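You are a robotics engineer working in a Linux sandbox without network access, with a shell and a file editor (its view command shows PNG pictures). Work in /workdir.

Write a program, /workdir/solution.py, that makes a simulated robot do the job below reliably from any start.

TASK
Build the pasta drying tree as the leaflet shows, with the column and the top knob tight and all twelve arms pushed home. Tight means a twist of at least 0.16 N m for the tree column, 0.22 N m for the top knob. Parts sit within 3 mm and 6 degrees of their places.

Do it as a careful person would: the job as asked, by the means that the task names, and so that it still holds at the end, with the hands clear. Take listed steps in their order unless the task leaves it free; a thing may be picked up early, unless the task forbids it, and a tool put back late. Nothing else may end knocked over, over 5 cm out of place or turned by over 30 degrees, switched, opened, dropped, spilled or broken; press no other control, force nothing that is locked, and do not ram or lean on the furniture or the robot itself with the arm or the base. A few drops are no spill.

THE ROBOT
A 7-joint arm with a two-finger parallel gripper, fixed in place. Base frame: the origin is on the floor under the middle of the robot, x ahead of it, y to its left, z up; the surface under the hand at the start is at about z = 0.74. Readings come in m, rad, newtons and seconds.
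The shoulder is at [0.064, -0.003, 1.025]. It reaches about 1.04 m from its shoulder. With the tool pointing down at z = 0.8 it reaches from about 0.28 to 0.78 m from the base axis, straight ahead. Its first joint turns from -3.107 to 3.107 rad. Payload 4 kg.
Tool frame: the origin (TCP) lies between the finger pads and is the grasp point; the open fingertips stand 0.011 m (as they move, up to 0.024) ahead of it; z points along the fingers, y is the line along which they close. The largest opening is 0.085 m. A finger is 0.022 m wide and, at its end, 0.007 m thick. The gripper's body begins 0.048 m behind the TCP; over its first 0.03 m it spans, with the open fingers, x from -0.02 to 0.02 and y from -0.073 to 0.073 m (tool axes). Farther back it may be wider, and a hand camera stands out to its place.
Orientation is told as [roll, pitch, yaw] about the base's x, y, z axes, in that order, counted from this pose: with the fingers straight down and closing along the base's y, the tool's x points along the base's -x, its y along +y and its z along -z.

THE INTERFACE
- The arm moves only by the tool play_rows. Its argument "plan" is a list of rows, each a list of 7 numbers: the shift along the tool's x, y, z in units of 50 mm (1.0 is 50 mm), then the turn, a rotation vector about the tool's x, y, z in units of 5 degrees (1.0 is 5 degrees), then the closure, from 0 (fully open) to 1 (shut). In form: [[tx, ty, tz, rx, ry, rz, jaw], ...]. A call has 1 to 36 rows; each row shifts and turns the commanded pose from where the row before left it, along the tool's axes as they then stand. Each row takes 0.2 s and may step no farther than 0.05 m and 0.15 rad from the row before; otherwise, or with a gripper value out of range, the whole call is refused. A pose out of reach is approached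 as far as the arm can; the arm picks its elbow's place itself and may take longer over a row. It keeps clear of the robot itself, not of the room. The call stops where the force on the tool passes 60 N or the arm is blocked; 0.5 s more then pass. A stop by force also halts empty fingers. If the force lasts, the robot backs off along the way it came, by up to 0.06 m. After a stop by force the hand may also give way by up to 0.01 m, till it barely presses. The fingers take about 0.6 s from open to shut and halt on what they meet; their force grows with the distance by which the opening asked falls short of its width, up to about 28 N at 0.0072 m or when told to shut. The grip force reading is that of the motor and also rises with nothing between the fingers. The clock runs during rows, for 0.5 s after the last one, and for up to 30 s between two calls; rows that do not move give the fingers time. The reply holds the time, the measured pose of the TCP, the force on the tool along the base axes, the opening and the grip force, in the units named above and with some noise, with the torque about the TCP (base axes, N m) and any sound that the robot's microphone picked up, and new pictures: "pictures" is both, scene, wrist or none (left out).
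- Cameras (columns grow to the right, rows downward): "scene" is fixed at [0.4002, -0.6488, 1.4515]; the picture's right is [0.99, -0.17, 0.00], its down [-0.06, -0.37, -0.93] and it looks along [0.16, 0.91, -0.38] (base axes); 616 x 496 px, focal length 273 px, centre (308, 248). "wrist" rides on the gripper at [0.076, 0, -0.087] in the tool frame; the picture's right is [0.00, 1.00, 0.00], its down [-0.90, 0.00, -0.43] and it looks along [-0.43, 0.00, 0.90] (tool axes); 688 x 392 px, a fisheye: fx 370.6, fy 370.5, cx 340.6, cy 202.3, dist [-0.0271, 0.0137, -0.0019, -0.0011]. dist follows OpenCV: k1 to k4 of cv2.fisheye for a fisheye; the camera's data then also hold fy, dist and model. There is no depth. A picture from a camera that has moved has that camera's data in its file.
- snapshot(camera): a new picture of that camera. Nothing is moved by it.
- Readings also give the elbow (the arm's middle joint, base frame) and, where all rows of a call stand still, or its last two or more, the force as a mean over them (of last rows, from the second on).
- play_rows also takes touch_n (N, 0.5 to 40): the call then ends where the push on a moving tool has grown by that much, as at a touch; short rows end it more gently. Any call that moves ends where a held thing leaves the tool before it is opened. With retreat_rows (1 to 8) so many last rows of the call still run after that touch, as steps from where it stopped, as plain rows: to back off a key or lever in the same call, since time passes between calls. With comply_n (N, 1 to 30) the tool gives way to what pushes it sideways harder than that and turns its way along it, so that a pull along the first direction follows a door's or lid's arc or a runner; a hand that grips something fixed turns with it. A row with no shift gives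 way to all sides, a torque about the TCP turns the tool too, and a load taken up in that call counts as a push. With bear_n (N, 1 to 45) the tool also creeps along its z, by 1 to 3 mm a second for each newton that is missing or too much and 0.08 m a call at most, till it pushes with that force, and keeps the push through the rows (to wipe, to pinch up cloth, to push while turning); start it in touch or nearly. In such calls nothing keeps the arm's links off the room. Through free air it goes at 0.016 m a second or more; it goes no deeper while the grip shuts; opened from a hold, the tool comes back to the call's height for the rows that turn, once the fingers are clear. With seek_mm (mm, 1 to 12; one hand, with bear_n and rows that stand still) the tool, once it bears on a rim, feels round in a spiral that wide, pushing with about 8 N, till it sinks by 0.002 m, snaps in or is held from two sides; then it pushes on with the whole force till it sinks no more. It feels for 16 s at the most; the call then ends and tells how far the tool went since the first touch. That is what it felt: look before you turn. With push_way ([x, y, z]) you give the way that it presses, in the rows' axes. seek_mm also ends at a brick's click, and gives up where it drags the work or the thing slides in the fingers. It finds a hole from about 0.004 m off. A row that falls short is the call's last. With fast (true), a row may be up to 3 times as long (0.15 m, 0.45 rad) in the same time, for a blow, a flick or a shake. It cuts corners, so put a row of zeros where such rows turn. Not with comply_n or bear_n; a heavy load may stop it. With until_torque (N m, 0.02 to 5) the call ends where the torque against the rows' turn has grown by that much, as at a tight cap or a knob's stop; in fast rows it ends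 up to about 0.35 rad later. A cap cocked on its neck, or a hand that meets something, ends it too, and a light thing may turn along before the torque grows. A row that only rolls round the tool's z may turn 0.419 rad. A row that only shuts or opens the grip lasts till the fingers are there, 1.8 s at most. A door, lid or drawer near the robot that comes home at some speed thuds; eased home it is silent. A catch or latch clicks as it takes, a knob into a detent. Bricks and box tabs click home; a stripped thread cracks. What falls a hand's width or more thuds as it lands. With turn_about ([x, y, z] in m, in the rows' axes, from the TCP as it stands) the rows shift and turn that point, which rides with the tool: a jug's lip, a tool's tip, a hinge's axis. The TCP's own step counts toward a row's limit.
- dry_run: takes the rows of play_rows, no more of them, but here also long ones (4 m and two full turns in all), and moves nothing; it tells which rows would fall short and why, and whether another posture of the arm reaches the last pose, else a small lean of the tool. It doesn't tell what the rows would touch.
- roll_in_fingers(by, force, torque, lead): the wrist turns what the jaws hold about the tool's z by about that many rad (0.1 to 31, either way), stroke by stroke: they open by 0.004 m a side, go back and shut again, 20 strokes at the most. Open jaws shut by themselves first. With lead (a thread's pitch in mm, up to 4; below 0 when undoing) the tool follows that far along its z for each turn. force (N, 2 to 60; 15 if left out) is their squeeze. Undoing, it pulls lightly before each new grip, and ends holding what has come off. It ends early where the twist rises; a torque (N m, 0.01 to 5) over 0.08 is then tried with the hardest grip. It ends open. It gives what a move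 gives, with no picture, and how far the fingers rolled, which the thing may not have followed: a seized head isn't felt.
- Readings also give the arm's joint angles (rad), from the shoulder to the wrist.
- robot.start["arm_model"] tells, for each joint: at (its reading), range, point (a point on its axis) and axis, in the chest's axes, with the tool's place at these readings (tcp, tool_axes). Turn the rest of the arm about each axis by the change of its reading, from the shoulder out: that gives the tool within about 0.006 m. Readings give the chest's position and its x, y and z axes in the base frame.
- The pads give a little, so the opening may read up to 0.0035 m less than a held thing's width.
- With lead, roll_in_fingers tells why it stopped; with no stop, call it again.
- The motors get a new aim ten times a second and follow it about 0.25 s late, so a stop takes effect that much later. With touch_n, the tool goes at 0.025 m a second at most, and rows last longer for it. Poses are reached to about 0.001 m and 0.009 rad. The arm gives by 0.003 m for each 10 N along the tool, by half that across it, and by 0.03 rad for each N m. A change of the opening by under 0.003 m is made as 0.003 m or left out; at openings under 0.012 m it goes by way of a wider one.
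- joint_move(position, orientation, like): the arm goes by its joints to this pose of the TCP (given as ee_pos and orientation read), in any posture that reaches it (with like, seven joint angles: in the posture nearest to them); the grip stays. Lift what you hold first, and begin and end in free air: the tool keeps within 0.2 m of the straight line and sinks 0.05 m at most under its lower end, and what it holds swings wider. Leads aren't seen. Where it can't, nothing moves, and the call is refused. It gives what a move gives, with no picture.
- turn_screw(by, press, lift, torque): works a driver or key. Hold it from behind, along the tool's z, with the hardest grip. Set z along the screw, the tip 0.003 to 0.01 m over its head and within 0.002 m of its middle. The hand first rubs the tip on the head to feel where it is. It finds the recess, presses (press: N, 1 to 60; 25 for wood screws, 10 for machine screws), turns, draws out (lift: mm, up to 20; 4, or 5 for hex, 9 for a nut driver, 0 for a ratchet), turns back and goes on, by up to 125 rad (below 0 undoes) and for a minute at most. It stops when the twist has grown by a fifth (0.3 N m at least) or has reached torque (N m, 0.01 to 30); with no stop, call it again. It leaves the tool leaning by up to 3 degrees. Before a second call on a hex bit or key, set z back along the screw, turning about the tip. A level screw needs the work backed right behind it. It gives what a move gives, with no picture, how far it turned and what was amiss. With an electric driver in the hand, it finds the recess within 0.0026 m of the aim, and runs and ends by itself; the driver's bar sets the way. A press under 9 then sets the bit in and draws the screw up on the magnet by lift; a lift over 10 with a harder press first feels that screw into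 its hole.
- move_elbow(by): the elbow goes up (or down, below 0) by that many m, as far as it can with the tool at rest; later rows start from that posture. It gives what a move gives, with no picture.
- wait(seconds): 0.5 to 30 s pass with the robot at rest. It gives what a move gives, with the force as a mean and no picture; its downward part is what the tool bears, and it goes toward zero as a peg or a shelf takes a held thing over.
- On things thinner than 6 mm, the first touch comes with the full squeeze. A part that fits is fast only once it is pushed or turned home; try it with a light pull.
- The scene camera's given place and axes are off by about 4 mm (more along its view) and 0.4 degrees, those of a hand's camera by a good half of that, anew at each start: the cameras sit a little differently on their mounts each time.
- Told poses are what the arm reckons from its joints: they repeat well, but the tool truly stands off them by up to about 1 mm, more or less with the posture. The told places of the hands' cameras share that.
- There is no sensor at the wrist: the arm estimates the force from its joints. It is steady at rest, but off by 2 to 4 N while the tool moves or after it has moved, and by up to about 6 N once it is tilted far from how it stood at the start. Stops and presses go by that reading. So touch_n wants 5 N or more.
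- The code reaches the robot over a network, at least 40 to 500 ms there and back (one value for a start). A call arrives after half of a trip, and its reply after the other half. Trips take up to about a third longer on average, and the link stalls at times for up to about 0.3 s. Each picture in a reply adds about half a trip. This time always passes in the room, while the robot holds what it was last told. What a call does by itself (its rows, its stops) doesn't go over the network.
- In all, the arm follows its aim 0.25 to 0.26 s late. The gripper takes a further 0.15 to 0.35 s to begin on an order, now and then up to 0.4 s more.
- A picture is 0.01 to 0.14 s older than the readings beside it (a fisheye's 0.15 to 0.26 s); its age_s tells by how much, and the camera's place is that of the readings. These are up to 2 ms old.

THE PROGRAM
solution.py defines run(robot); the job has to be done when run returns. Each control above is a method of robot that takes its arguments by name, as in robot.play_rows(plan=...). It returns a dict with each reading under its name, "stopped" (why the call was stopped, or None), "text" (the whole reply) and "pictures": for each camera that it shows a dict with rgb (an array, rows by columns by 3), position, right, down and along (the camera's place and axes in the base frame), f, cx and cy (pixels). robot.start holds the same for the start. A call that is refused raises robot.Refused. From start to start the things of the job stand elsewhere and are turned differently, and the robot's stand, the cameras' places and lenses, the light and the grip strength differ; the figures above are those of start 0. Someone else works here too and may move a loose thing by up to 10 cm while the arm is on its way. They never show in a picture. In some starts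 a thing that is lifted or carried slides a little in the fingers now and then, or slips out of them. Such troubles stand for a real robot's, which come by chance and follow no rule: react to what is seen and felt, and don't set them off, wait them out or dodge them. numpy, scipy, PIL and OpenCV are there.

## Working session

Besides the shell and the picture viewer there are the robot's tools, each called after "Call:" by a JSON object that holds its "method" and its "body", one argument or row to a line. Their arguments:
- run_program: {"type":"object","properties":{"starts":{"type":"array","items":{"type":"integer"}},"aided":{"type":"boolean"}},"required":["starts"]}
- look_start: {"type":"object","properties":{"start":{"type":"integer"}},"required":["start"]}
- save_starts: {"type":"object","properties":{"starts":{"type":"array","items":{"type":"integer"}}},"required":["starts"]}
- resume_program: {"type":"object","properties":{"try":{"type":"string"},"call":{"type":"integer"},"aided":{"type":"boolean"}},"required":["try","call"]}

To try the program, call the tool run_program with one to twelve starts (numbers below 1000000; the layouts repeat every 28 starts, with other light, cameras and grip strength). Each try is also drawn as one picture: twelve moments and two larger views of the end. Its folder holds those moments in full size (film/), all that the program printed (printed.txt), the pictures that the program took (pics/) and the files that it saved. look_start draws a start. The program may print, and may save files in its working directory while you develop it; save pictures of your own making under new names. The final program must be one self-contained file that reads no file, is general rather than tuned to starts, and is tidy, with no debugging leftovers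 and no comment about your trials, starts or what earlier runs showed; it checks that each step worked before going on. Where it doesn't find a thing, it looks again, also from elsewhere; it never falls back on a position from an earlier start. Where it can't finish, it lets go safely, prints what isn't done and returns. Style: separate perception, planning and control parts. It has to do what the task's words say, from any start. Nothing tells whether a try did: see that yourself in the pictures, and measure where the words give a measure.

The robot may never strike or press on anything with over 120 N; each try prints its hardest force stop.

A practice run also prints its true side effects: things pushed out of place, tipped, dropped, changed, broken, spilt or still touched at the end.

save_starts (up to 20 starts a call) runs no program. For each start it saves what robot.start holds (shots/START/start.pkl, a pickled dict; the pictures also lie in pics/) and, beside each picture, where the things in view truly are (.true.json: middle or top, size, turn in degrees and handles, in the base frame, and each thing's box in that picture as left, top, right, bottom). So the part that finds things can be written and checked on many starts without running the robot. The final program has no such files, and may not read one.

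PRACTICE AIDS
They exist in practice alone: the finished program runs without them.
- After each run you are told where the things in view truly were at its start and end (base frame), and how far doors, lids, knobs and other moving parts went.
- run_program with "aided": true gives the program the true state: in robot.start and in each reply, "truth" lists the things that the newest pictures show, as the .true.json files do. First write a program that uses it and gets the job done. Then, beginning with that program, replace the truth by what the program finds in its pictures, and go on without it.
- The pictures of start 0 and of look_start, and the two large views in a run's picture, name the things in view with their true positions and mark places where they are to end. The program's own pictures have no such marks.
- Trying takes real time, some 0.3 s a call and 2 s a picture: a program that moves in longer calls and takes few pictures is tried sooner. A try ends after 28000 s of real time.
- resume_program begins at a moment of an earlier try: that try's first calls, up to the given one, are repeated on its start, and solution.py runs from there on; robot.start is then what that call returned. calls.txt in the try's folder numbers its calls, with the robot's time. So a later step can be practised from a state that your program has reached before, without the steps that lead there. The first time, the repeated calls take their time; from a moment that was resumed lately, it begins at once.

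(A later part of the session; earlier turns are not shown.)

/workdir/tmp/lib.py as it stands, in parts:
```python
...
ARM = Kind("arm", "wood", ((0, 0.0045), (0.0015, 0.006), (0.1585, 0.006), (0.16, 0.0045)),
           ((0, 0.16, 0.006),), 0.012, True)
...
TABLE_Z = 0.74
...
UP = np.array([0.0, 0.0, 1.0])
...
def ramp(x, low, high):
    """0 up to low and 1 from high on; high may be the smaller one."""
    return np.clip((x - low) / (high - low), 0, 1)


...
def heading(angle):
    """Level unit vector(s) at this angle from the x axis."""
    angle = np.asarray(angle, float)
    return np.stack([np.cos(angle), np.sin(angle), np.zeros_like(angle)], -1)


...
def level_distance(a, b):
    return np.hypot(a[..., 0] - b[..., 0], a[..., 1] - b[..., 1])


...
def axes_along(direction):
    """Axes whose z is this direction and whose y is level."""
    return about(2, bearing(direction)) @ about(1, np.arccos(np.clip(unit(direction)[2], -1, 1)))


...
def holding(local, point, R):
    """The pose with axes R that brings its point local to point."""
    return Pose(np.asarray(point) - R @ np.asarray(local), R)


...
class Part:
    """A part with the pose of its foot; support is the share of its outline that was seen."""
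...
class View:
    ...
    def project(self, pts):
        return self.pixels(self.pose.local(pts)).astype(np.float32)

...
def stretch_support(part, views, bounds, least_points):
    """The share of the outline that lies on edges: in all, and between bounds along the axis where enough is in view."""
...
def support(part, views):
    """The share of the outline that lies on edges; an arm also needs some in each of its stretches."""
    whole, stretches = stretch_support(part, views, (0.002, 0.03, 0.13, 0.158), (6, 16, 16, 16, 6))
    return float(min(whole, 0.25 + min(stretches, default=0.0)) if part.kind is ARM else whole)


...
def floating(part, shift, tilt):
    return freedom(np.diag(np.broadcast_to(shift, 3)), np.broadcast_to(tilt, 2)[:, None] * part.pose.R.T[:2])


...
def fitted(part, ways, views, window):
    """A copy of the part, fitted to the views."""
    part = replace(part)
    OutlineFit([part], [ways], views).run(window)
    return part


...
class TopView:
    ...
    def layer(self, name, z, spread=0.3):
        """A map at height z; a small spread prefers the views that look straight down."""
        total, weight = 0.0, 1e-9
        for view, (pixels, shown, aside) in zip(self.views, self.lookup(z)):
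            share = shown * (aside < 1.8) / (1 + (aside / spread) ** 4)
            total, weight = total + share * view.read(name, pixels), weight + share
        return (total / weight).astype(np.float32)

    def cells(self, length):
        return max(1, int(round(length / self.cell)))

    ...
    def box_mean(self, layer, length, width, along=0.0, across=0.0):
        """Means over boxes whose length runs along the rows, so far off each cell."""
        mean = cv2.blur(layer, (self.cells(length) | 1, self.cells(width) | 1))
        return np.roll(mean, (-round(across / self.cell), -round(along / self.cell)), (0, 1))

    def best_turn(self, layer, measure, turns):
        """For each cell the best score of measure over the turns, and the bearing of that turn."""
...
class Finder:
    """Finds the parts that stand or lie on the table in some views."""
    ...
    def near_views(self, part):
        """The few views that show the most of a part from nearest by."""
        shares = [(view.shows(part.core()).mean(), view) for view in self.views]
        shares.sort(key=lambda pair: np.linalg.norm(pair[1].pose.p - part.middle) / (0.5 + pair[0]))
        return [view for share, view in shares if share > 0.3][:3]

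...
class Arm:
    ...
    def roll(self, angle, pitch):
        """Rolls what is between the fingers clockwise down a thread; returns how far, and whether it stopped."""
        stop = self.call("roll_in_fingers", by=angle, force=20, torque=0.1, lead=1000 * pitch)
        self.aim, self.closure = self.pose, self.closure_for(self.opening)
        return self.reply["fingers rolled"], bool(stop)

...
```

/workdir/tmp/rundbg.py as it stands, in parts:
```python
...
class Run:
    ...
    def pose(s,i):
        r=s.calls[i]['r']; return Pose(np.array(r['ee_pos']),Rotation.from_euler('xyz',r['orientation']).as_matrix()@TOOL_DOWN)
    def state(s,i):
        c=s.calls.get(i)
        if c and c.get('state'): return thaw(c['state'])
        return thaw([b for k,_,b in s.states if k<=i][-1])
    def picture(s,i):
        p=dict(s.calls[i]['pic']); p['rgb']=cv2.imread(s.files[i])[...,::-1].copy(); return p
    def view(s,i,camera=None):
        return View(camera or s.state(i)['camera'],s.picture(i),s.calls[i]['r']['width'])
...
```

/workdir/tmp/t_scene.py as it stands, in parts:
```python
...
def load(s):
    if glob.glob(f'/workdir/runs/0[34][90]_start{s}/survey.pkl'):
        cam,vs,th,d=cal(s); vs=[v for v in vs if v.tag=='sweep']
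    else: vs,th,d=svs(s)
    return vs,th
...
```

View /workdir/tmp/a.png

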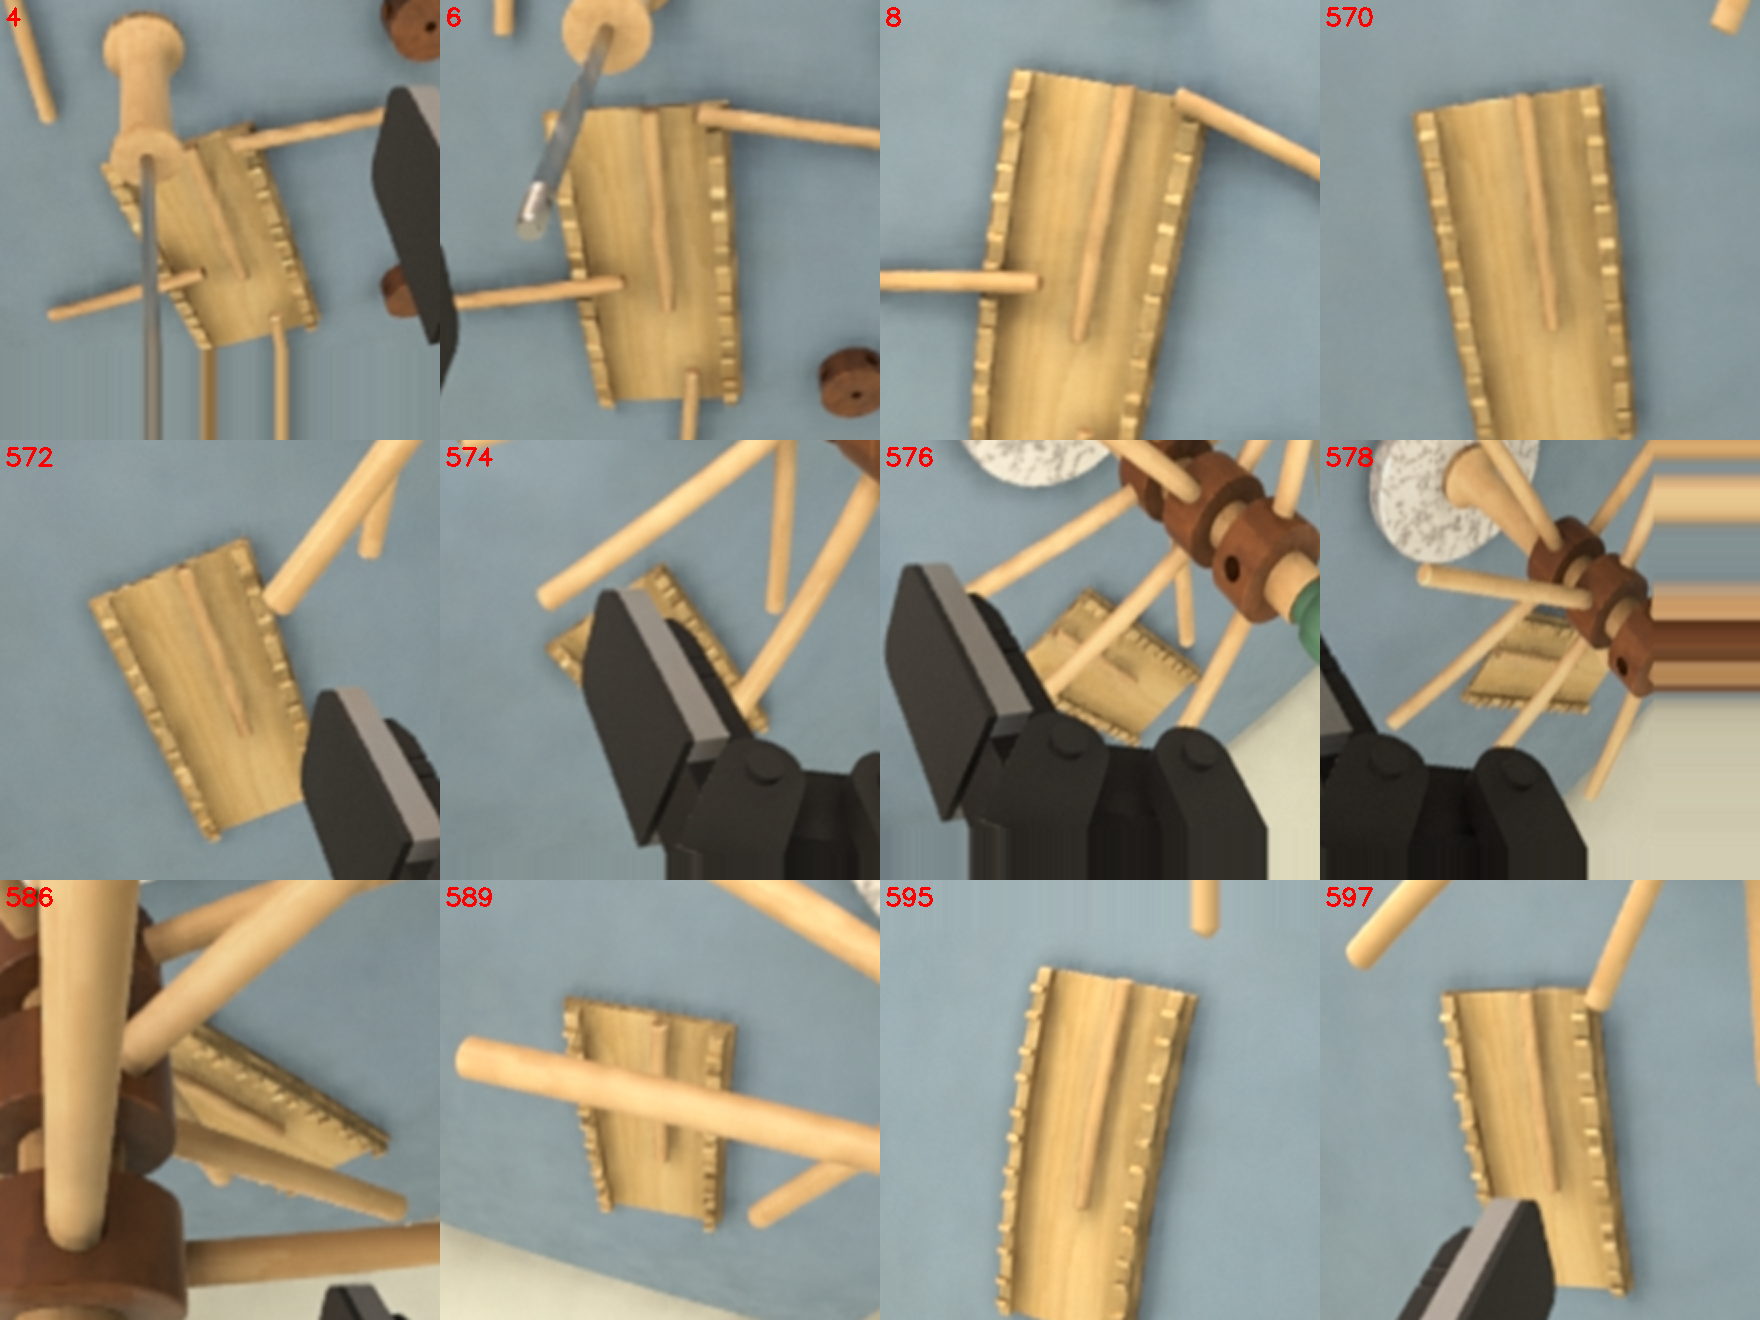

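```bash
cd /workdir && cat src/20_views.py
```

```text
# ======================================================================================
# Perception: pictures and colours
# ======================================================================================

def tints(rgb):
    """Yellowness and redness as logarithms of channel ratios, and the brightness."""
    logs = np.log(rgb + 4.0)
    return logs[..., 1] - logs[..., 2], logs[..., 0] - logs[..., 1], rgb.mean(-1)


class HandCamera:
    """What holds for all pictures of the hand camera: its mounting error and its colour cast."""

    def __init__(self):
        self.mount = upright(np.zeros(3))
        self.table_tint = None

    def learn_tint(self, pictures):
        """Takes the colour of the table, the bluest large thing in view, as the reference."""
        pixels = np.vstack([cv2.blur(p["rgb"], (3, 3))[::3, ::3].reshape(-1, 3) for p in pictures])
        yellow, red, light = tints(pixels[pixels.max(1) < 250].astype(np.float32))
        warmth = np.where(light > 85, yellow + red, np.nan)
        table = warmth < np.nanpercentile(warmth, 12) + 0.09
        self.table_tint = float(np.median(yellow[table])), float(np.median(red[table]))


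class View:
    """A picture of the hand camera, with the maps of its colours."""

    def __init__(self, camera, picture, opening):
        self.camera, self.picture = camera, picture
        self.told = Pose(np.array(picture["position"], float),
                         np.array([picture[name] for name in ("right", "down", "along")], float).T)
        self.focal = picture["f"]
        self.rgb = cv2.GaussianBlur(picture["rgb"].astype(np.float32), (0, 0), 0.6)
        self.maps = self.classify()
        self.maps["usable"] = self.beside_fingers(opening)

    @property
    def pose(self):
        return self.told @ self.camera.mount

    def classify(self):
        yellow, red, light = tints(self.rgb)
        yellow, red = yellow - self.camera.table_tint[0], red - self.camera.table_tint[1]
        warm, green, shade = yellow + red, (yellow - red) / 2, ramp(light, 75, 45)
        wood = ramp(yellow, 0.2, 0.3) * ramp(red, 0.52, 0.46) * ramp(red, 0.0, 0.08) * ramp(light, 40, 60)
        brown = ramp(red + 0.2 * shade, 0.38, 0.48) * ramp(yellow + 0.1 * shade, 0.18, 0.28) * ramp(light, 190, 160)
        return {
            "table": ramp(warm, 0.17, 0.11) * ramp(green, 0.055, 0.035) * ramp(light, 50, 70),
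            "white": ramp(warm, 0.10, 0.16) * ramp(yellow, 0.30, 0.22) * ramp(light, 120, 160),
            "wood": wood,
            "lit wood": wood * light,
            "brown": brown,
            "timber": np.maximum(wood, brown),
            "green": ramp(red, -0.05, -0.13) * ramp(yellow, 0.08, 0.16),
            "light": light,
            "rgb": self.rgb,
            "look": np.dstack([yellow, red, 0.35 * np.log(light + 20)]),
        }

    def beside_fingers(self, opening):
        """1 for the pixels that the fingers and their links do not hide."""
        mask = np.ones(self.rgb.shape[:2], np.float32)
        tip, inner = fingertip_reach(opening), opening / 2
        axes = about(1, -0.445) @ about(2, np.pi / 2)
        camera = Pose(CAMERA_PLACE, axes) @ self.camera.mount
        pad = (0.012, (-0.0015, 0.009), (0.001, -0.04))
        back = (0.012, (0.0, 0.015), (-0.017, -0.04))
        joint = (0.02, (0.001, 0.017), (-0.037, -0.06))
        link = (0.02, (0.001, 0.033), (-0.047, -0.06))
        knuckle = (0.02, (0.001, 0.05), (-0.057, -0.066))
        for side, (depth, across, along) in itertools.product((-1, 1), (pad, back, joint, link, knuckle)):
            corners = np.array(list(itertools.product((-depth, 0, depth), across, along))) + (0, inner, tip)
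            pixels = self.pixels(camera.local(corners * (1, side, 1)))
            cv2.fillConvexPoly(mask, cv2.convexHull(np.round(pixels).astype(np.int32)), 0.0)
        mask[[0, -1]] = mask[:, [0, -1]] = 0
        return mask

    def without(self, shapes):
        """This view with the pixels that the shapes take up marked as unusable."""
        other, mask = copy.copy(self), self.maps["usable"].copy()
        for points in itertools.chain(*(shape.hulls() for shape in shapes)):
            cv2.fillConvexPoly(mask, cv2.convexHull(np.round(self.project(points)).astype(np.int32)), 0.0)
        other.maps = {**self.maps, "usable": mask}
        return other

    def pixels(self, local):
        """Where points in the camera's axes show in the fisheye picture."""
        p = self.picture
        off = np.maximum(np.hypot(local[..., 0], local[..., 1]), 1e-9)
        angle = np.minimum(np.arctan2(off, local[..., 2]), 1.4)
        scale = angle * np.polyval([*p["dist"][::-1], 1.0], angle ** 2) / off
        return np.stack([p["cx"] + p["f"] * scale * local[..., 0], p["cy"] + p["fy"] * scale * local[..., 1]], -1)

    def project(self, pts):
        return self.pixels(self.pose.local(pts)).astype(np.float32)

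    def read(self, name, pixels):
        """A map's values at a two-dimensional array of pixels; 0 outside the picture."""
        return cv2.remap(self.maps[name], pixels, None, cv2.INTER_LINEAR)

    def shows(self, pts):
        return self.read("usable", self.project(np.reshape(pts, (1, -1, 3))))[0] > 0.99


# ======================================================================================
# Perception: fitting the outlines of parts
# ======================================================================================

def silhouette(kind, eye):
    """Points on the outline of a part seen from eye, and the outward directions; in its frame."""
    profile = np.array([(kind.profile[0][0], 0), *kind.profile, (kind.profile[-1][0], 0)])
    steps = np.diff(profile, axis=0)
    faces = unit(np.c_[steps[:, 0], -steps[:, 1]])
    round_ = heading(np.linspace(0, 2 * np.pi, max(28, int(kind.radius / 0.0007)), endpoint=False))
    points, outward = [], []
    for (height, radius), before, after in zip(profile[1:-1], faces, faces[1:]):
        rim = radius * round_ + height * UP
        one, two = (face[0] * round_ + face[1] * UP for face in (before, after))
        across = unit(np.cross(np.cross(UP, round_), eye - rim))
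        on_edge = dot(one, eye - rim) * dot(two, eye - rim) < 0
        points.append(rim[on_edge])
        outward.append((across * np.sign(dot(across, one + two))[:, None])[on_edge])
    for start, step, (out, up) in zip(profile[1:-2], steps[1:-1], faces[1:-1]):
        count = int(np.hypot(*step) / max(0.002, kind.length / 70))
        height, radius = (start + np.outer((np.arange(count) + 0.5) / max(count, 1), step)).T
        cosine = (radius - up / out * (eye[2] - height)) / max(np.hypot(eye[0], eye[1]), 1e-6)
        real = np.abs(cosine) < 1
        for side in (-1, 1):
            radial = heading(bearing(eye) + side * np.arccos(cosine[real]))
            points.append(radius[real, None] * radial + height[real, None] * UP)
            outward.append(out * radial + up * UP)
    points, outward = np.vstack(points), np.vstack(outward)
    free = ~ray_meets(kind, eye, points + 0.0007 * outward)
    return points[free], outward[free]


def ray_meets(kind, eye, through):
    """Whether the rays from eye through these points meet the part; in its frame."""
    heights, radii = np.array(kind.profile).T
    ray = through - eye
    nearest = -(ray[:, :2] @ eye[:2]) / np.maximum(dot(ray[:, :2], ray[:, :2]), 1e-12)
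    rise = np.where(np.abs(ray[:, 2:]) < 1e-9, 1e-9, ray[:, 2:])
    probes = eye + np.c_[nearest, (heights - eye[2]) / rise][..., None] * ray[:, None]
    within = np.abs(probes[..., 2] - (heights[0] + heights[-1]) / 2) <= np.ptp(heights) / 2 + 1e-6
    return np.any(within & (np.hypot(probes[..., 0], probes[..., 1]) < np.interp(probes[..., 2], heights, radii)), 1)


@dataclass
class Edges:
    """Outline points of a part in one view, and how many pixels further out an edge was found."""
    view: View
    points: np.ndarray
    outward: np.ndarray
    offset: np.ndarray
    strength: np.ndarray

    @property
    def pixel_size(self):
        return np.linalg.norm(self.points - self.view.pose.p, axis=1) / self.view.focal

    @property
    def hits(self):
        """For each point, how well it lies on an edge."""
        return self.strength * ramp(np.abs(self.offset) - 0.0004 / self.pixel_size, 1.6, 0.9)


def find_edges(part, view, window):
    """Looks for the part's edge within window of where its outline should be; None if out of view."""
    eye = view.pose.p
    points, outward = silhouette(part.kind, part.pose.local(eye))
    points, outward = part.pose.world(points), outward @ part.pose.R.T
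    shown = view.shows(points) if len(points) else []
    if np.sum(shown) < 8:
        return None
    points, outward = points[shown], outward[shown]
    size = np.linalg.norm(points - eye, axis=1) / view.focal
    reach = max(2.5, window / np.median(size))
    steps = np.arange(-np.ceil(reach) - 3, np.ceil(reach) + 3.1, 0.5)
    pixels = view.project(points[:, None] + steps[:, None] * (size[:, None] * outward)[:, None])
    look, rgb, own, usable = (view.read(name, pixels) for name in ("look", "rgb", part.kind.colour, "usable"))
    change, slope = (np.linalg.norm(values[:, 7:-3] - values[:, 3:-7], axis=-1) for values in (look, rgb))
    inside = np.maximum(own[:, :-10], own[:, 2:-8])
    response = change * inside * (1 - 0.5 * own[:, 10:]) * (usable[:, :-10] * usable[:, 10:] > 0.99)
    steps = steps[5:-5]
    best = np.clip(np.argmax(response * np.exp(-0.6 * (steps / reach) ** 2), 1), 1, len(steps) - 2)
    rows, near = np.arange(len(points))[:, None], np.clip(best[:, None] + np.arange(-4, 5), 0, len(steps) - 1)
    peak = slope[rows, near]
    peak = np.maximum(peak - 0.6 * peak.max(1, keepdims=True), 1e-9)
    offset = dot(peak, steps[near]) / peak.sum(1)
    return Edges(view, points, outward, offset, ramp(response[rows[:, 0], best], 0.015, 0.06))


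def stretch_support(part, views, bounds, least_points):
    """The share of the outline that lies on edges: in all, and between bounds along the axis where enough is in view."""
    found = [edges for view in views if (edges := find_edges(part, view, 0)) is not None]
    if not found:
        return 0.0, []
    hits = np.concatenate([edges.hits for edges in found])
    stretch = np.digitize(part.pose.local(np.vstack([edges.points for edges in found]))[:, 2], bounds)
    return hits.mean(), [hits[stretch == i].mean() for i, least in enumerate(least_points) if sum(stretch == i) >= least]


def support(part, views):
    """The share of the outline that lies on edges; an arm also needs some in each of its stretches."""
    whole, stretches = stretch_support(part, views, (0.002, 0.03, 0.13, 0.158), (6, 16, 16, 16, 6))
    return float(min(whole, 0.25 + min(stretches, default=0.0)) if part.kind is ARM else whole)


def freedom(shifts=(), turns=()):
    """The ways in which a fit may move a thing: columns of (shift, turn), each one deviation long."""
    return np.array([[*s, 0, 0, 0] for s in shifts] + [[0, 0, 0, *t] for t in turns], float).reshape(-1, 6).T


def sliding(deviation):
    return freedom(deviation * np.eye(3)[:2])


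def floating(part, shift, tilt):
    return freedom(np.diag(np.broadcast_to(shift, 3)), np.broadcast_to(tilt, 2)[:, None] * part.pose.R.T[:2])


class OutlineFit:
    """Moves parts, and on request the camera's mount, until their outlines lie on edges."""

    MOUNT_FREEDOM = freedom(np.diag((0.002, 0.002, 0.006)), 0.004 * np.eye(3))
    EDGE_NOISE, INDEPENDENT_POINTS = 0.5, 12

    def __init__(self, parts, freedoms, views, calibrate=False):
        self.parts, self.views, self.camera = parts, views, views[0].camera
        self.freedoms = list(freedoms) + [self.MOUNT_FREEDOM if calibrate else freedom()]
        ends = np.cumsum([0] + [f.shape[1] for f in self.freedoms])
        self.slots = [slice(a, b) for a, b in zip(ends, ends[1:])]
        self.moved = np.zeros(ends[-1] + len(parts))
        self.swell = ends[-1]

    def run(self, window):
        for scale in (1, 0.7, 0.4, 0.2, 0, 0):
            found = [(i, edges) for i, part in enumerate(self.parts) for view in self.views
                     if (edges := find_edges(part, view, scale * window)) is not None]
            if not found:
                break
            self.apply(self.solve(found, scale * window))
        for part in self.parts:
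            part.support = support(part, self.views)

    def solve(self, found, window):
        """The robust least-squares step, in deviations, towards the edges."""
        rows, offsets, weights, spreads = [], [], [], []
        for i, edges in found:
            eye, count = edges.view.pose, len(edges.points)
            slope = edges.outward / edges.pixel_size[:, None]
            row = np.zeros((count, len(self.moved)))
            row[:, self.slots[i]] = np.c_[slope, np.cross(edges.points - self.parts[i].middle, slope)] @ self.freedoms[i]
            row[:, self.slots[-1]] = -np.c_[slope @ eye.R, np.cross(edges.points - eye.p, slope) @ eye.R] @ self.freedoms[-1]
            row[:, self.swell + i] = self.EDGE_NOISE
            rows.append(row)
            offsets.append(edges.offset - self.EDGE_NOISE * self.moved[self.swell + i])
            weights.append(edges.strength * min(1, self.INDEPENDENT_POINTS / count) / self.EDGE_NOISE ** 2)
            spreads.append(np.maximum(0.8, 0.4 * window / edges.pixel_size))
        rows, offsets, weights, spreads = map(np.concatenate, (rows, offsets, weights, spreads))
        step = np.zeros(len(self.moved))
        for slack in (3, 2, 1, 1, 1):
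            weighted = rows.T * (weights / (1 + ((offsets - rows @ step) / (slack * spreads)) ** 2) ** 2)
            step = np.linalg.solve(weighted @ rows + np.eye(len(step)), weighted @ offsets - self.moved)
        return step

    def apply(self, step):
        self.moved += step
        twists = [f @ step[slot] for f, slot in zip(self.freedoms, self.slots)]
        for part, twist in zip(self.parts, twists):
            part.pose = part.pose.turned(part.middle, twist[3:]).shifted(twist[:3])
        self.camera.mount = self.camera.mount @ Pose(twists[-1][:3], turn_matrix(twists[-1][3:]))


def fitted(part, ways, views, window):
    """A copy of the part, fitted to the views."""
    part = replace(part)
    OutlineFit([part], [ways], views).run(window)
    return part


def anywhere(deviation):
    return freedom(np.diag((deviation, deviation, 0.5 * deviation)))


def sighted(part, views, least, trust=0.9):
    """The level shift of an upright part that the views show, or None if none shows it near its place.

    A view from the side is only believed across its line of sight.
    """
    weights, pulls = [], []
    for view in views:
        found = fitted(part, anywhere(0.003), [view], 0.006)
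        shift, sight = found.pose.p - part.pose.p, unit(part.middle - view.pose.p)
        trace("   sighted", part.kind.name, found.support, np.array([shift @ unit(np.cross(UP, sight)), shift @ sight, shift[2]]) * 1e3)
        if found.support >= least and np.linalg.norm(shift) < 0.008:
            across = unit(np.cross(UP, sight))
            onward = np.cross(across, UP)
            weights.append(np.outer(across, across) + sight[2] ** 8 * np.outer(onward, onward))
            pulls.append(weights[-1] @ (shift - sight * shift[2] / min(sight[2], -0.5)))
    return np.linalg.solve(sum(weights) + (1 / trust - 1) * np.eye(3), sum(pulls)) if weights else None


def hinged(part, hinge, shifts, turns):
    """The freedom of a part to shift, and to turn about a point."""
    turns = np.array(turns)
    return np.c_[freedom(shifts), np.c_[np.cross(turns, part.middle - hinge), turns].T]


def best_fit(guesses, ways, views, window, good):
    """The fit of the first guess, unless that is not good and the fit of another one is clearly better."""
    best = None
    for guess in guesses:
        found = fitted(guess, ways(guess), views, window)
        if best is None or found.support > best.support + 0.1:
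            best = found
        if best.support >= good:
            break
    return best


def lengthwise_shift(arm, views, reach=0.08, step=0.002):
    """How far to slide an arm along itself onto the stretch that has its colour and its side edges."""
    marks = np.arange(-reach, ARM.length + reach, step)
    bar = Part(replace(ARM, profile=((marks[0], ARM.radius), (marks[-1], ARM.radius))), arm.pose)
    core, evidence = arm.pose.world(np.outer(marks, UP)), np.zeros(len(marks))
    for view in views:
        evidence -= 2 * view.shows(core) * (1 - view.read("wood", view.project(core[None]))[0])
        if edges := find_edges(bar, view, 0):
            np.add.at(evidence, np.argmin(np.abs(arm.pose.local(edges.points)[:, 2:] - marks), 1), edges.hits - 0.3)
    totals = np.convolve(evidence, np.ones(round(ARM.length / step)), "valid")
    shifts = marks[:len(totals)]
    return shifts[np.argmax(totals - 60 * np.abs(shifts))]


def fitted_lengthwise(part, ways, views):
    """A fitted copy of the part; an arm whose sides fit but not its ends is tried further along as well."""
    first = fitted(part, ways(part), views, 0.006)
    if part.kind is ARM and 0.24 < first.support < 0.7 and abs(shift := lengthwise_shift(first, views)) > 0.004:
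        second = fitted(replace(first, pose=first.pose.advanced(shift)), ways(first), views, 0.005)
        return second if second.support > first.support - 0.15 else first
    return first


def fitted_in_hand(part, tool, view, slides=(0.0,), tips=(0.0,)):
    """The best fit of a held part: it may sit aside with the pads, and have slid or tipped between them."""
    side, across, forward = tool.R.T
    pads, axis = tool.advanced(PAD_CENTRE).p, part.pose.axis
    if part.kind is ARM:
        normal = np.cross(across, axis)
        shifts, turns = [0.001 * across, 0.002 * axis, 0.0015 * normal], [0.02 * across, 0.005 * normal]
    else:
        shifts, turns = [0.001 * across, 0.002 * side, 0.002 * forward], [0.01 * across]
    guesses = [replace(part, pose=part.pose.turned(pads, tip * across).shifted(slide * axis))
               for slide, tip in itertools.product(slides, tips)]
    return best_fit(guesses, lambda guess: hinged(guess, pads, shifts, turns), [view], 0.005, 0.4)


def seen_in_hand(part, tool, view):
    """A held part as the view shows it, however it has slipped."""
    if part.kind is ARM:
        return fitted_in_hand(part, tool, view, (0.0, lengthwise_shift(part, [view])), (0.0, -0.1, 0.1, -0.25, 0.25))
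    found = fitted_in_hand(part, tool, view, (0.0, -0.007, -0.014), (0.0, -0.12, 0.12))
    sight = unit(part.pose.advanced(0.012).p - view.pose.p)
    found.pose = found.pose.shifted(-sight * np.clip((found.pose.p - part.pose.p) @ sight, -0.002, 0.002))
    return found


def sitting_in_hand(arm, tool, view, woodwork):
    """The held arm as the view shows it, or None if its colour or its edges are not about where they should be.

    Edges in front of other woodwork are left out.
    """
    plain = view.without(woodwork)
    found = fitted_in_hand(arm, tool, plain)
    core = found.pose.world(np.outer(np.arange(0.004, ARM.length - 0.003, 0.001), UP))
    lit = view.shows(core) & (np.linalg.norm(core - tool.advanced(PAD_CENTRE).p, axis=1) > 0.03)
    gaps = np.sum(lit & (view.read("wood", view.project(core[None]))[0] < 0.5))
    _, stretches = stretch_support(found, [plain], (0.002, 0.158), (6, 16, 6))
    trace("   sitting", gaps, np.array(stretches) * 100, arm.pose.local(found.pose.p) * 1e3)
    sits = gaps <= 4 and min(stretches, default=1.0) > 0.35 and np.linalg.norm(found.pose.p - arm.pose.p) < 0.007
    return found if sits else None


def seen_in_hole(hole, views):
    """The arm that hangs in a hole, given by the pose of a level arm that is fully in; it may stand out."""
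    way, mouth = hole.axis, hole.advanced(HUB.radius - HOLE_BOTTOM).p
    side = np.cross(UP, way)
    guesses = [hanging(hole.advanced(out), swing) for out in (0, 0.006, 0.012) for swing in (0, -0.05, 0.05)]
    shifts, turns = [0.003 * way, 0.001 * side, 0.0007 * UP], [0.03 * UP, 0.012 * side]
    return best_fit(guesses, lambda guess: hinged(guess, mouth, shifts, turns), views, 0.005, 0.6)


def laid_down(arm, views):
    """The arm laid level on one of the usual rests, if that fits the views about as well as its own pose."""
    rests = TABLE_Z + np.array([ARM.radius, ARM.radius + RACK_FLOOR, RACK_HEIGHT])
    ends = np.maximum([arm.pose.p[2], arm.reversed().p[2]], rests[0])
    rest = rests[np.argmin(np.abs(rests - ends.mean()))]
    if np.abs(ends - rest).max() < 0.004:
        pose = holding(ARM.length / 2 * UP, at_height(arm.middle, rest), axes_along(at_height(arm.pose.axis, 0)))
        level = fitted(Part(ARM, pose), freedom(0.003 * np.eye(3)[:2], [0.03 * UP]), views, 0.003)
        if level.support > arm.support - 0.15:
            return level
    one, other = at_height(arm.pose.p, ends[0]), at_height(arm.reversed().p, ends[1])
    return replace(arm, pose=Pose(one, axes_along(other - one)))


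def seen_lying(part, views):
    """A lying part as the views show it."""
    found = fitted_lengthwise(part, lambda guess: floating(guess, (0.005, 0.005, 0.003), 0.04), views)
    return laid_down(found, views) if part.kind is ARM else found


def hole_contrast(hub, view, angles, rise=0.0, width=0.3):
    """How much darker it is just inside than just outside the rims of holes at these angles round a hub.

    Also returns how well the view shows each of these places.
    """
    around, rings = np.linspace(0, 2 * np.pi, 24, endpoint=False), []
    for radius in HOLE_RADIUS * np.array([1 - width, 1 + width]):
        side = HUB.radius * heading(angles[:, None] + np.arcsin(radius * np.cos(around) / HUB.radius))
        pixels = view.project(hub.pose.world(side + (HUB.length / 2 + rise + radius * np.sin(around))[:, None] * UP))
        rings.append((np.log(view.read("light", pixels) + 6), view.read("usable", pixels) > 0.99))
    shown = rings[0][1] & rings[1][1]
    contrast = (np.clip(rings[1][0] - rings[0][0], -0.6, 0.6) * shown).sum(1) / (shown.sum(1) + 1e-9)
    facing = dot(heading(angles), unit(hub.pose.local(view.pose.p) - HUB.radius * heading(angles)))
    return contrast, ramp(facing, 0.15, 0.8) * ramp(shown.mean(1), 0.6, 1.0)


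def summit(score):
    """Weights that pick out the top of a score."""
    return np.maximum(score - 0.8 * score.max(), 1e-12)


def hole_yaw(hub, views):
    """The turn about the hub's axis that brings its x onto a side hole, and the holes' contrast."""
    angles = np.radians(np.arange(0, 360, 0.5))
    total, weight = np.zeros(len(angles)), np.zeros(len(angles))
    for view in views:
        seen_there = fitted(hub, anywhere(0.0015), [view], 0.003)
        contrast, seen = hole_contrast(seen_there, view, angles, width=0.15)
        total, weight = total + seen * contrast, weight + seen
    contrast = total.reshape(4, -1).sum(0) / (weight.reshape(4, -1).sum(0) + 0.2)
    return float(np.angle(summit(contrast) @ np.exp(4j * angles[:len(contrast)])) / 4), float(contrast.max())


def hole_offset(hub, way, view):
    """By what turn round the hub and what rise the hole that faces this way is off its place, or None."""
    turns, rises = np.radians(np.arange(-12, 12.1, 0.5)), np.arange(-0.004, 0.0041, 0.0004)
    angles = bearing(way @ hub.pose.R) + turns
    contrast, seen = np.array([hole_contrast(hub, view, angles, rise, 0.12) for rise in rises]).transpose(1, 0, 2)
    best = np.unravel_index(np.argmax(contrast * (seen > 0)), contrast.shape)
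    trace("   hole", contrast[best], seen[best], np.degrees(turns[best[1]]), rises[best[0]] * 1e3)
    if contrast[best] < 0.2 or seen[best] < 0.4:
        return None
    weights = summit(contrast * (seen > 0))
    return np.average(turns, weights=weights.sum(0)), np.average(rises, weights=weights.sum(1))
```

```bash
cd /workdir && cat tmp/t_scene.py tmp/data.py; cat > tmp/t_a.py <<'E'
from rundbg import *
r=Run('048_start17')
tg=np.array([0.545,0.376,0.752])
st=r.state(40); cam=st['camera']; sc=st['scene']
vs=[r.view(i,cam) for i in r.pics if i<34]
F=Finder(vs,sc); top=F.top
true=Part(ARM,holding(0.08*UP,tg,axes_along(heading(np.radians(-75)))))
nv=F.near_views(true)
f=fitted(true,floating(true,(0.006,0.006,0.003),0.04),nv,0.006); print('from truth',support(true,nv),f.support,f.middle,stretch_support(f,nv,(0.002,0.03,0.13,0.158),(6,16,16,16,6)))
def bar(lit):
    centre = top.box_mean(lit, 0.006, 0.006)
    flanks = np.maximum(np.roll(lit, top.cells(0.008), 0), np.roll(lit, -top.cells(0.008), 0))
    ridge = ramp((centre - top.box_mean(flanks, 0.006, 0.002)) / (centre + 30), 0.0, 0.14).astype(np.float32)
    beyond = sum(top.box_mean(ridge, 0.01, 0.002, along=s * (ARM.length / 2 + 0.008)) for s in (-1, 1))
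    return top.box_mean(ridge, ARM.length - 0.004, 0.002) - 0.08 * beyond
near=level_distance(top.places,tg)<0.01
for h in (0.006,0.012,0.022):
    score,yaw=top.best_turn(top.layer('lit wood',TABLE_Z+h),bar,np.radians(np.arange(0,180,3)))
    print(h,score[near].max())
for v in vs:
    for name,im in (('y',0),('r',1),('l',2)): v.maps[name]=np.ascontiguousarray(v.maps['look'][...,im])
F=Finder(vs,sc); top=F.top
out=[]
for name,lo,hi in (('lit wood',100,220),('y',0.3,0.8),('r',0.2,0.45)):
    L=top.layer(name,TABLE_Z+0.012); out.append(np.clip((L-lo)/(hi-lo)*255,0,255).astype(np.uint8))
cv2.imwrite('/workdir/tmp/a.png',cv2.resize(np.hstack(out),None,fx=1.6,fy=1.6,interpolation=cv2.INTER_CUBIC))
E
cd tmp; python3 t_a.py
```

```text
import sys,time,types; sys.path.insert(0,'/workdir/tmp')
from dbg import *
import pickle
SH=np.array([0.06,0,1.025])
def pic(views,sc,parts,th=()):
    area=Box(sc.table.pose,sc.table.half+0.02); top=TopView(views,area,0.002)
    for v in views:
        for i,n in enumerate('rgb'): v.maps[n]=v.rgb[...,i].copy()
    im=np.dstack([top.layer(n,0.75,0.15) for n in 'bgr']).astype(np.uint8).copy()
    def px(p): return tuple(np.round((area.pose.local(p)[:2]+area.half[:2])/0.002).astype(int))
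    def box(b,col,c):
        q=[px(b.pose.world(np.array(k)*b.half)) for k in c]; cv2.polylines(im,[np.array(q)],True,col,1)
    flat=[(1,1,0),(1,-1,0),(-1,-1,0),(-1,1,0)]
    box(sc.table,(0,0,255),flat)
    for r in sc.racks: box(r,(0,0,255),flat)
    if sc.leaflet: box(sc.leaflet,(0,0,255),[(0,1,1),(0,1,-1),(0,-1,-1),(0,-1,1)])
    for p in parts:
        if p.kind is ARM: cv2.line(im,px(p.pose.p),px(p.reversed().p),(200,0,200),1)
        else: cv2.circle(im,px(p.pose.p),int(p.kind.radius/0.002)+3,dict(base=(0,0,0),hub=(0,255,255),spacer=(255,0,0),knob=(0,255,0),column=(0,0,255))[p.kind.name],2)
    return np.ascontiguousarray(im[::-1])
def load(s):
    if glob.glob(f'/workdir/runs/0[34][90]_start{s}/survey.pkl'):
        cam,vs,th,d=cal(s); vs=[v for v in vs if v.tag=='sweep']
    else: vs,th,d=svs(s)
    return vs,th
def prepared(s):
    vs,th=load(s)
    tb=find_table(vs,SH); lf=find_leaflet(vs,tb); sc=Scene(SH,tb,lf,find_racks([v.without([lf]) for v in vs],tb))
    f=Finder(vs,sc); parts=f.standing(BASE)[:1]+f.standing(HUB)[:3]
    OutlineFit(parts,[sliding(0.01)]*len(parts),vs,True).run(0.008)
    return vs,th,sc
if __name__=='__main__':
  ims=[]
  for s in eval(sys.argv[1]):
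    t0=time.time(); vs,th,sc=prepared(s)
    t1=time.time(); f=Finder(vs,sc); parts=[]; txt=''
    for k in (BASE,COLUMN,HUB,SPACER,KNOB,ARM):
        ps=f.arms() if k is ARM else f.standing(k); parts+=ps
        txt+=f" {k.name[0]}{len(ps)}:"+','.join(f'{p.support*100:.0f}' for p in (ps if k is not ARM else ps[9:]))
    err=[]
    for t in th:
        c=[p for p in parts if p.kind.name==t['name'].split()[-1]]
        e=min([p.middle-t['centre'] for p in c],key=np.linalg.norm,default=np.ones(3))
        if np.linalg.norm(e)>0.008: txt+=f"\n     MISS {t['name']} {t['centre']} {np.round(e*1e3)}"
        else: err.append(e)
    print(s,f"{t1-t0:.0f}s {time.time()-t1:.0f}s",'racks',len(sc.racks),len(th),np.round(np.std(err,0)*1e3,1),txt)
    ims.append(pic(vs,sc,parts))
    pickle.dump((sc,parts),open(f'/workdir/tmp/scene{s}.pkl','wb'))
  mont(ims,7,'/workdir/tmp/a.png',0.75 if len(ims)>5 else 1)
import pickle,glob,numpy as np,sys
sys.path.insert(0,'/workdir/tmp')
from geo import *
from mont import mont
def survey(s):
    d=pickle.load(open(glob.glob(f'/workdir/runs/0[13][18]_start{s}/survey.pkl')[0],'rb'))
    things=[]
    for l in d['log']+[d['start']]:
        for t in l['truth']:
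            if not any(np.linalg.norm(np.subtract(t['centre'],u['centre']))<0.004 for u in things): things.append(t)
    return d,things
from truth 0.1307133143650535 0.2161246207087099 [0.547  0.3766 0.7524] (np.float64(0.2161246207087099), [np.float64(0.06026519944817591), np.float64(0.13289658307654673), np.float64(0.18434630963482665), np.float64(0.2736201111383809), np.float64(0.6158463639236397)])
0.006 0.56306756
0.012 0.5532485
0.022 0.5469898
```

View /workdir/tmp/a.png

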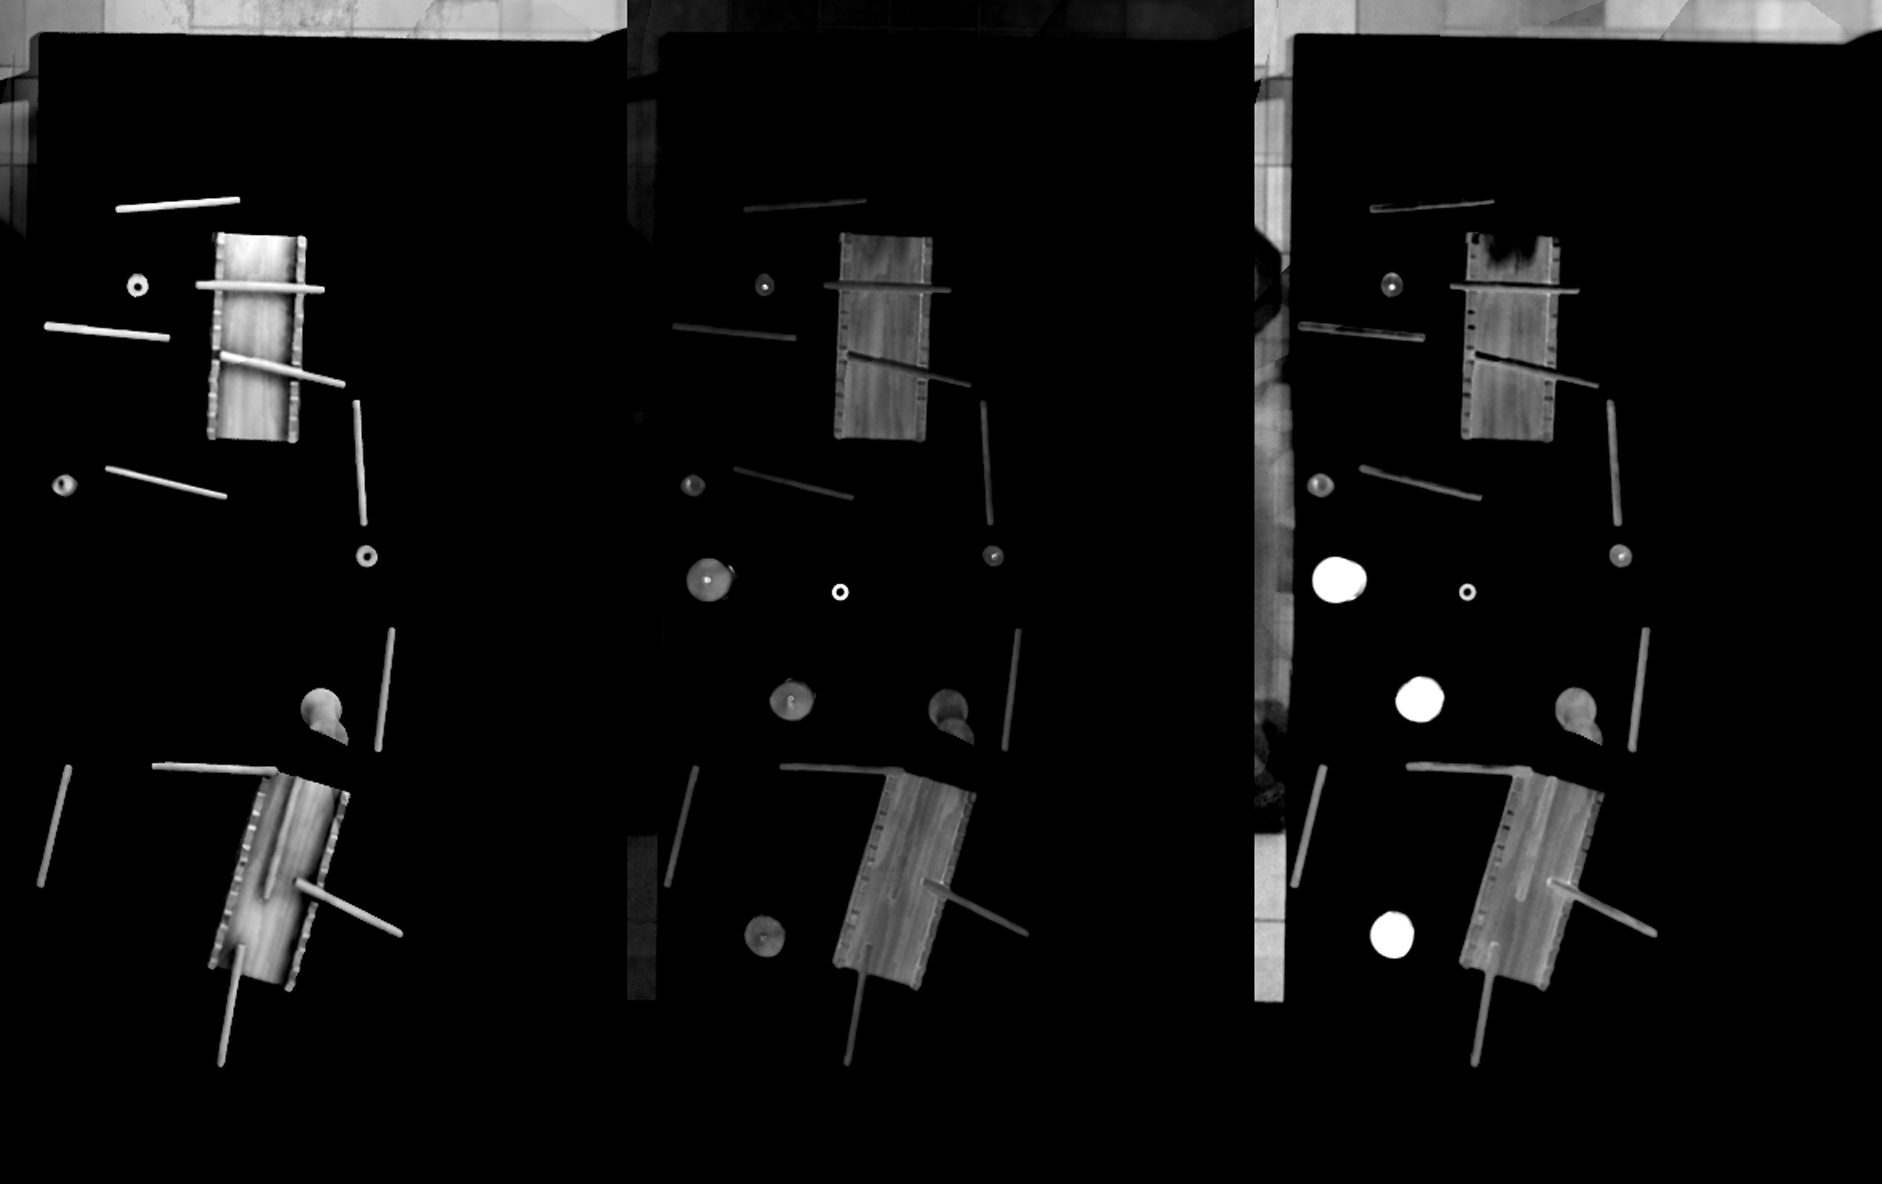

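```bash
cd /workdir && cat > tmp/t_a.py <<'E'
from rundbg import *
import t_scene
ims=[]
def add(v,tg,tag):
    px=v.project(tg[None])[0]
    if not(70<px[0]<620 and 70<px[1]<320): return False
    L=v.maps['look']
    row=[]
    rgb=cv2.getRectSubPix(np.ascontiguousarray(v.picture['rgb'][...,::-1]),(150,150),tuple(map(float,px))); row.append(rgb)
    H=L[...,1]-L[...,0]
    H2=L[...,1]-0.45*L[...,0]
    for M in (H,H2):
        c=cv2.getRectSubPix(np.ascontiguousarray(M),(150,150),tuple(map(float,px))); m=np.median(c[60:90,60:90])
        row.append(cv2.cvtColor(np.clip((c-m)/0.2*255+100,0,255).astype(np.uint8),cv2.COLOR_GRAY2BGR))
    a=cv2.resize(np.hstack(row),None,fx=1.4,fy=1.4,interpolation=cv2.INTER_CUBIC); cv2.putText(a,tag,(3,15),0,0.5,(0,0,255),1); ims.append(a); return True
r=Run('048_start17'); cam=r.state(40)['camera']
for i in (6,8,595): add(r.view(i,cam),np.array([0.545,0.376,0.752]),f'17:{i}')
for s in range(14):
    vs,th=t_scene.load(s)
    for t in th:
        if t['name']=='drying arm' and 0.7505<t['centre'][2]<0.7535:
            c=np.array(t['centre'])
            for v in sorted(vs,key=lambda v:np.linalg.norm(v.pose.p-c)):
                if add(v,c,f'{s}'): break
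print(len(ims))
ims=(ims+[ims[0]*0]*20)[:18]
cv2.imwrite('/workdir/tmp/a.png',np.vstack([np.hstack(ims[i:i+3]) for i in range(0,18,3)]))
E
cd tmp; python3 t_a.py
```

```text
4
```

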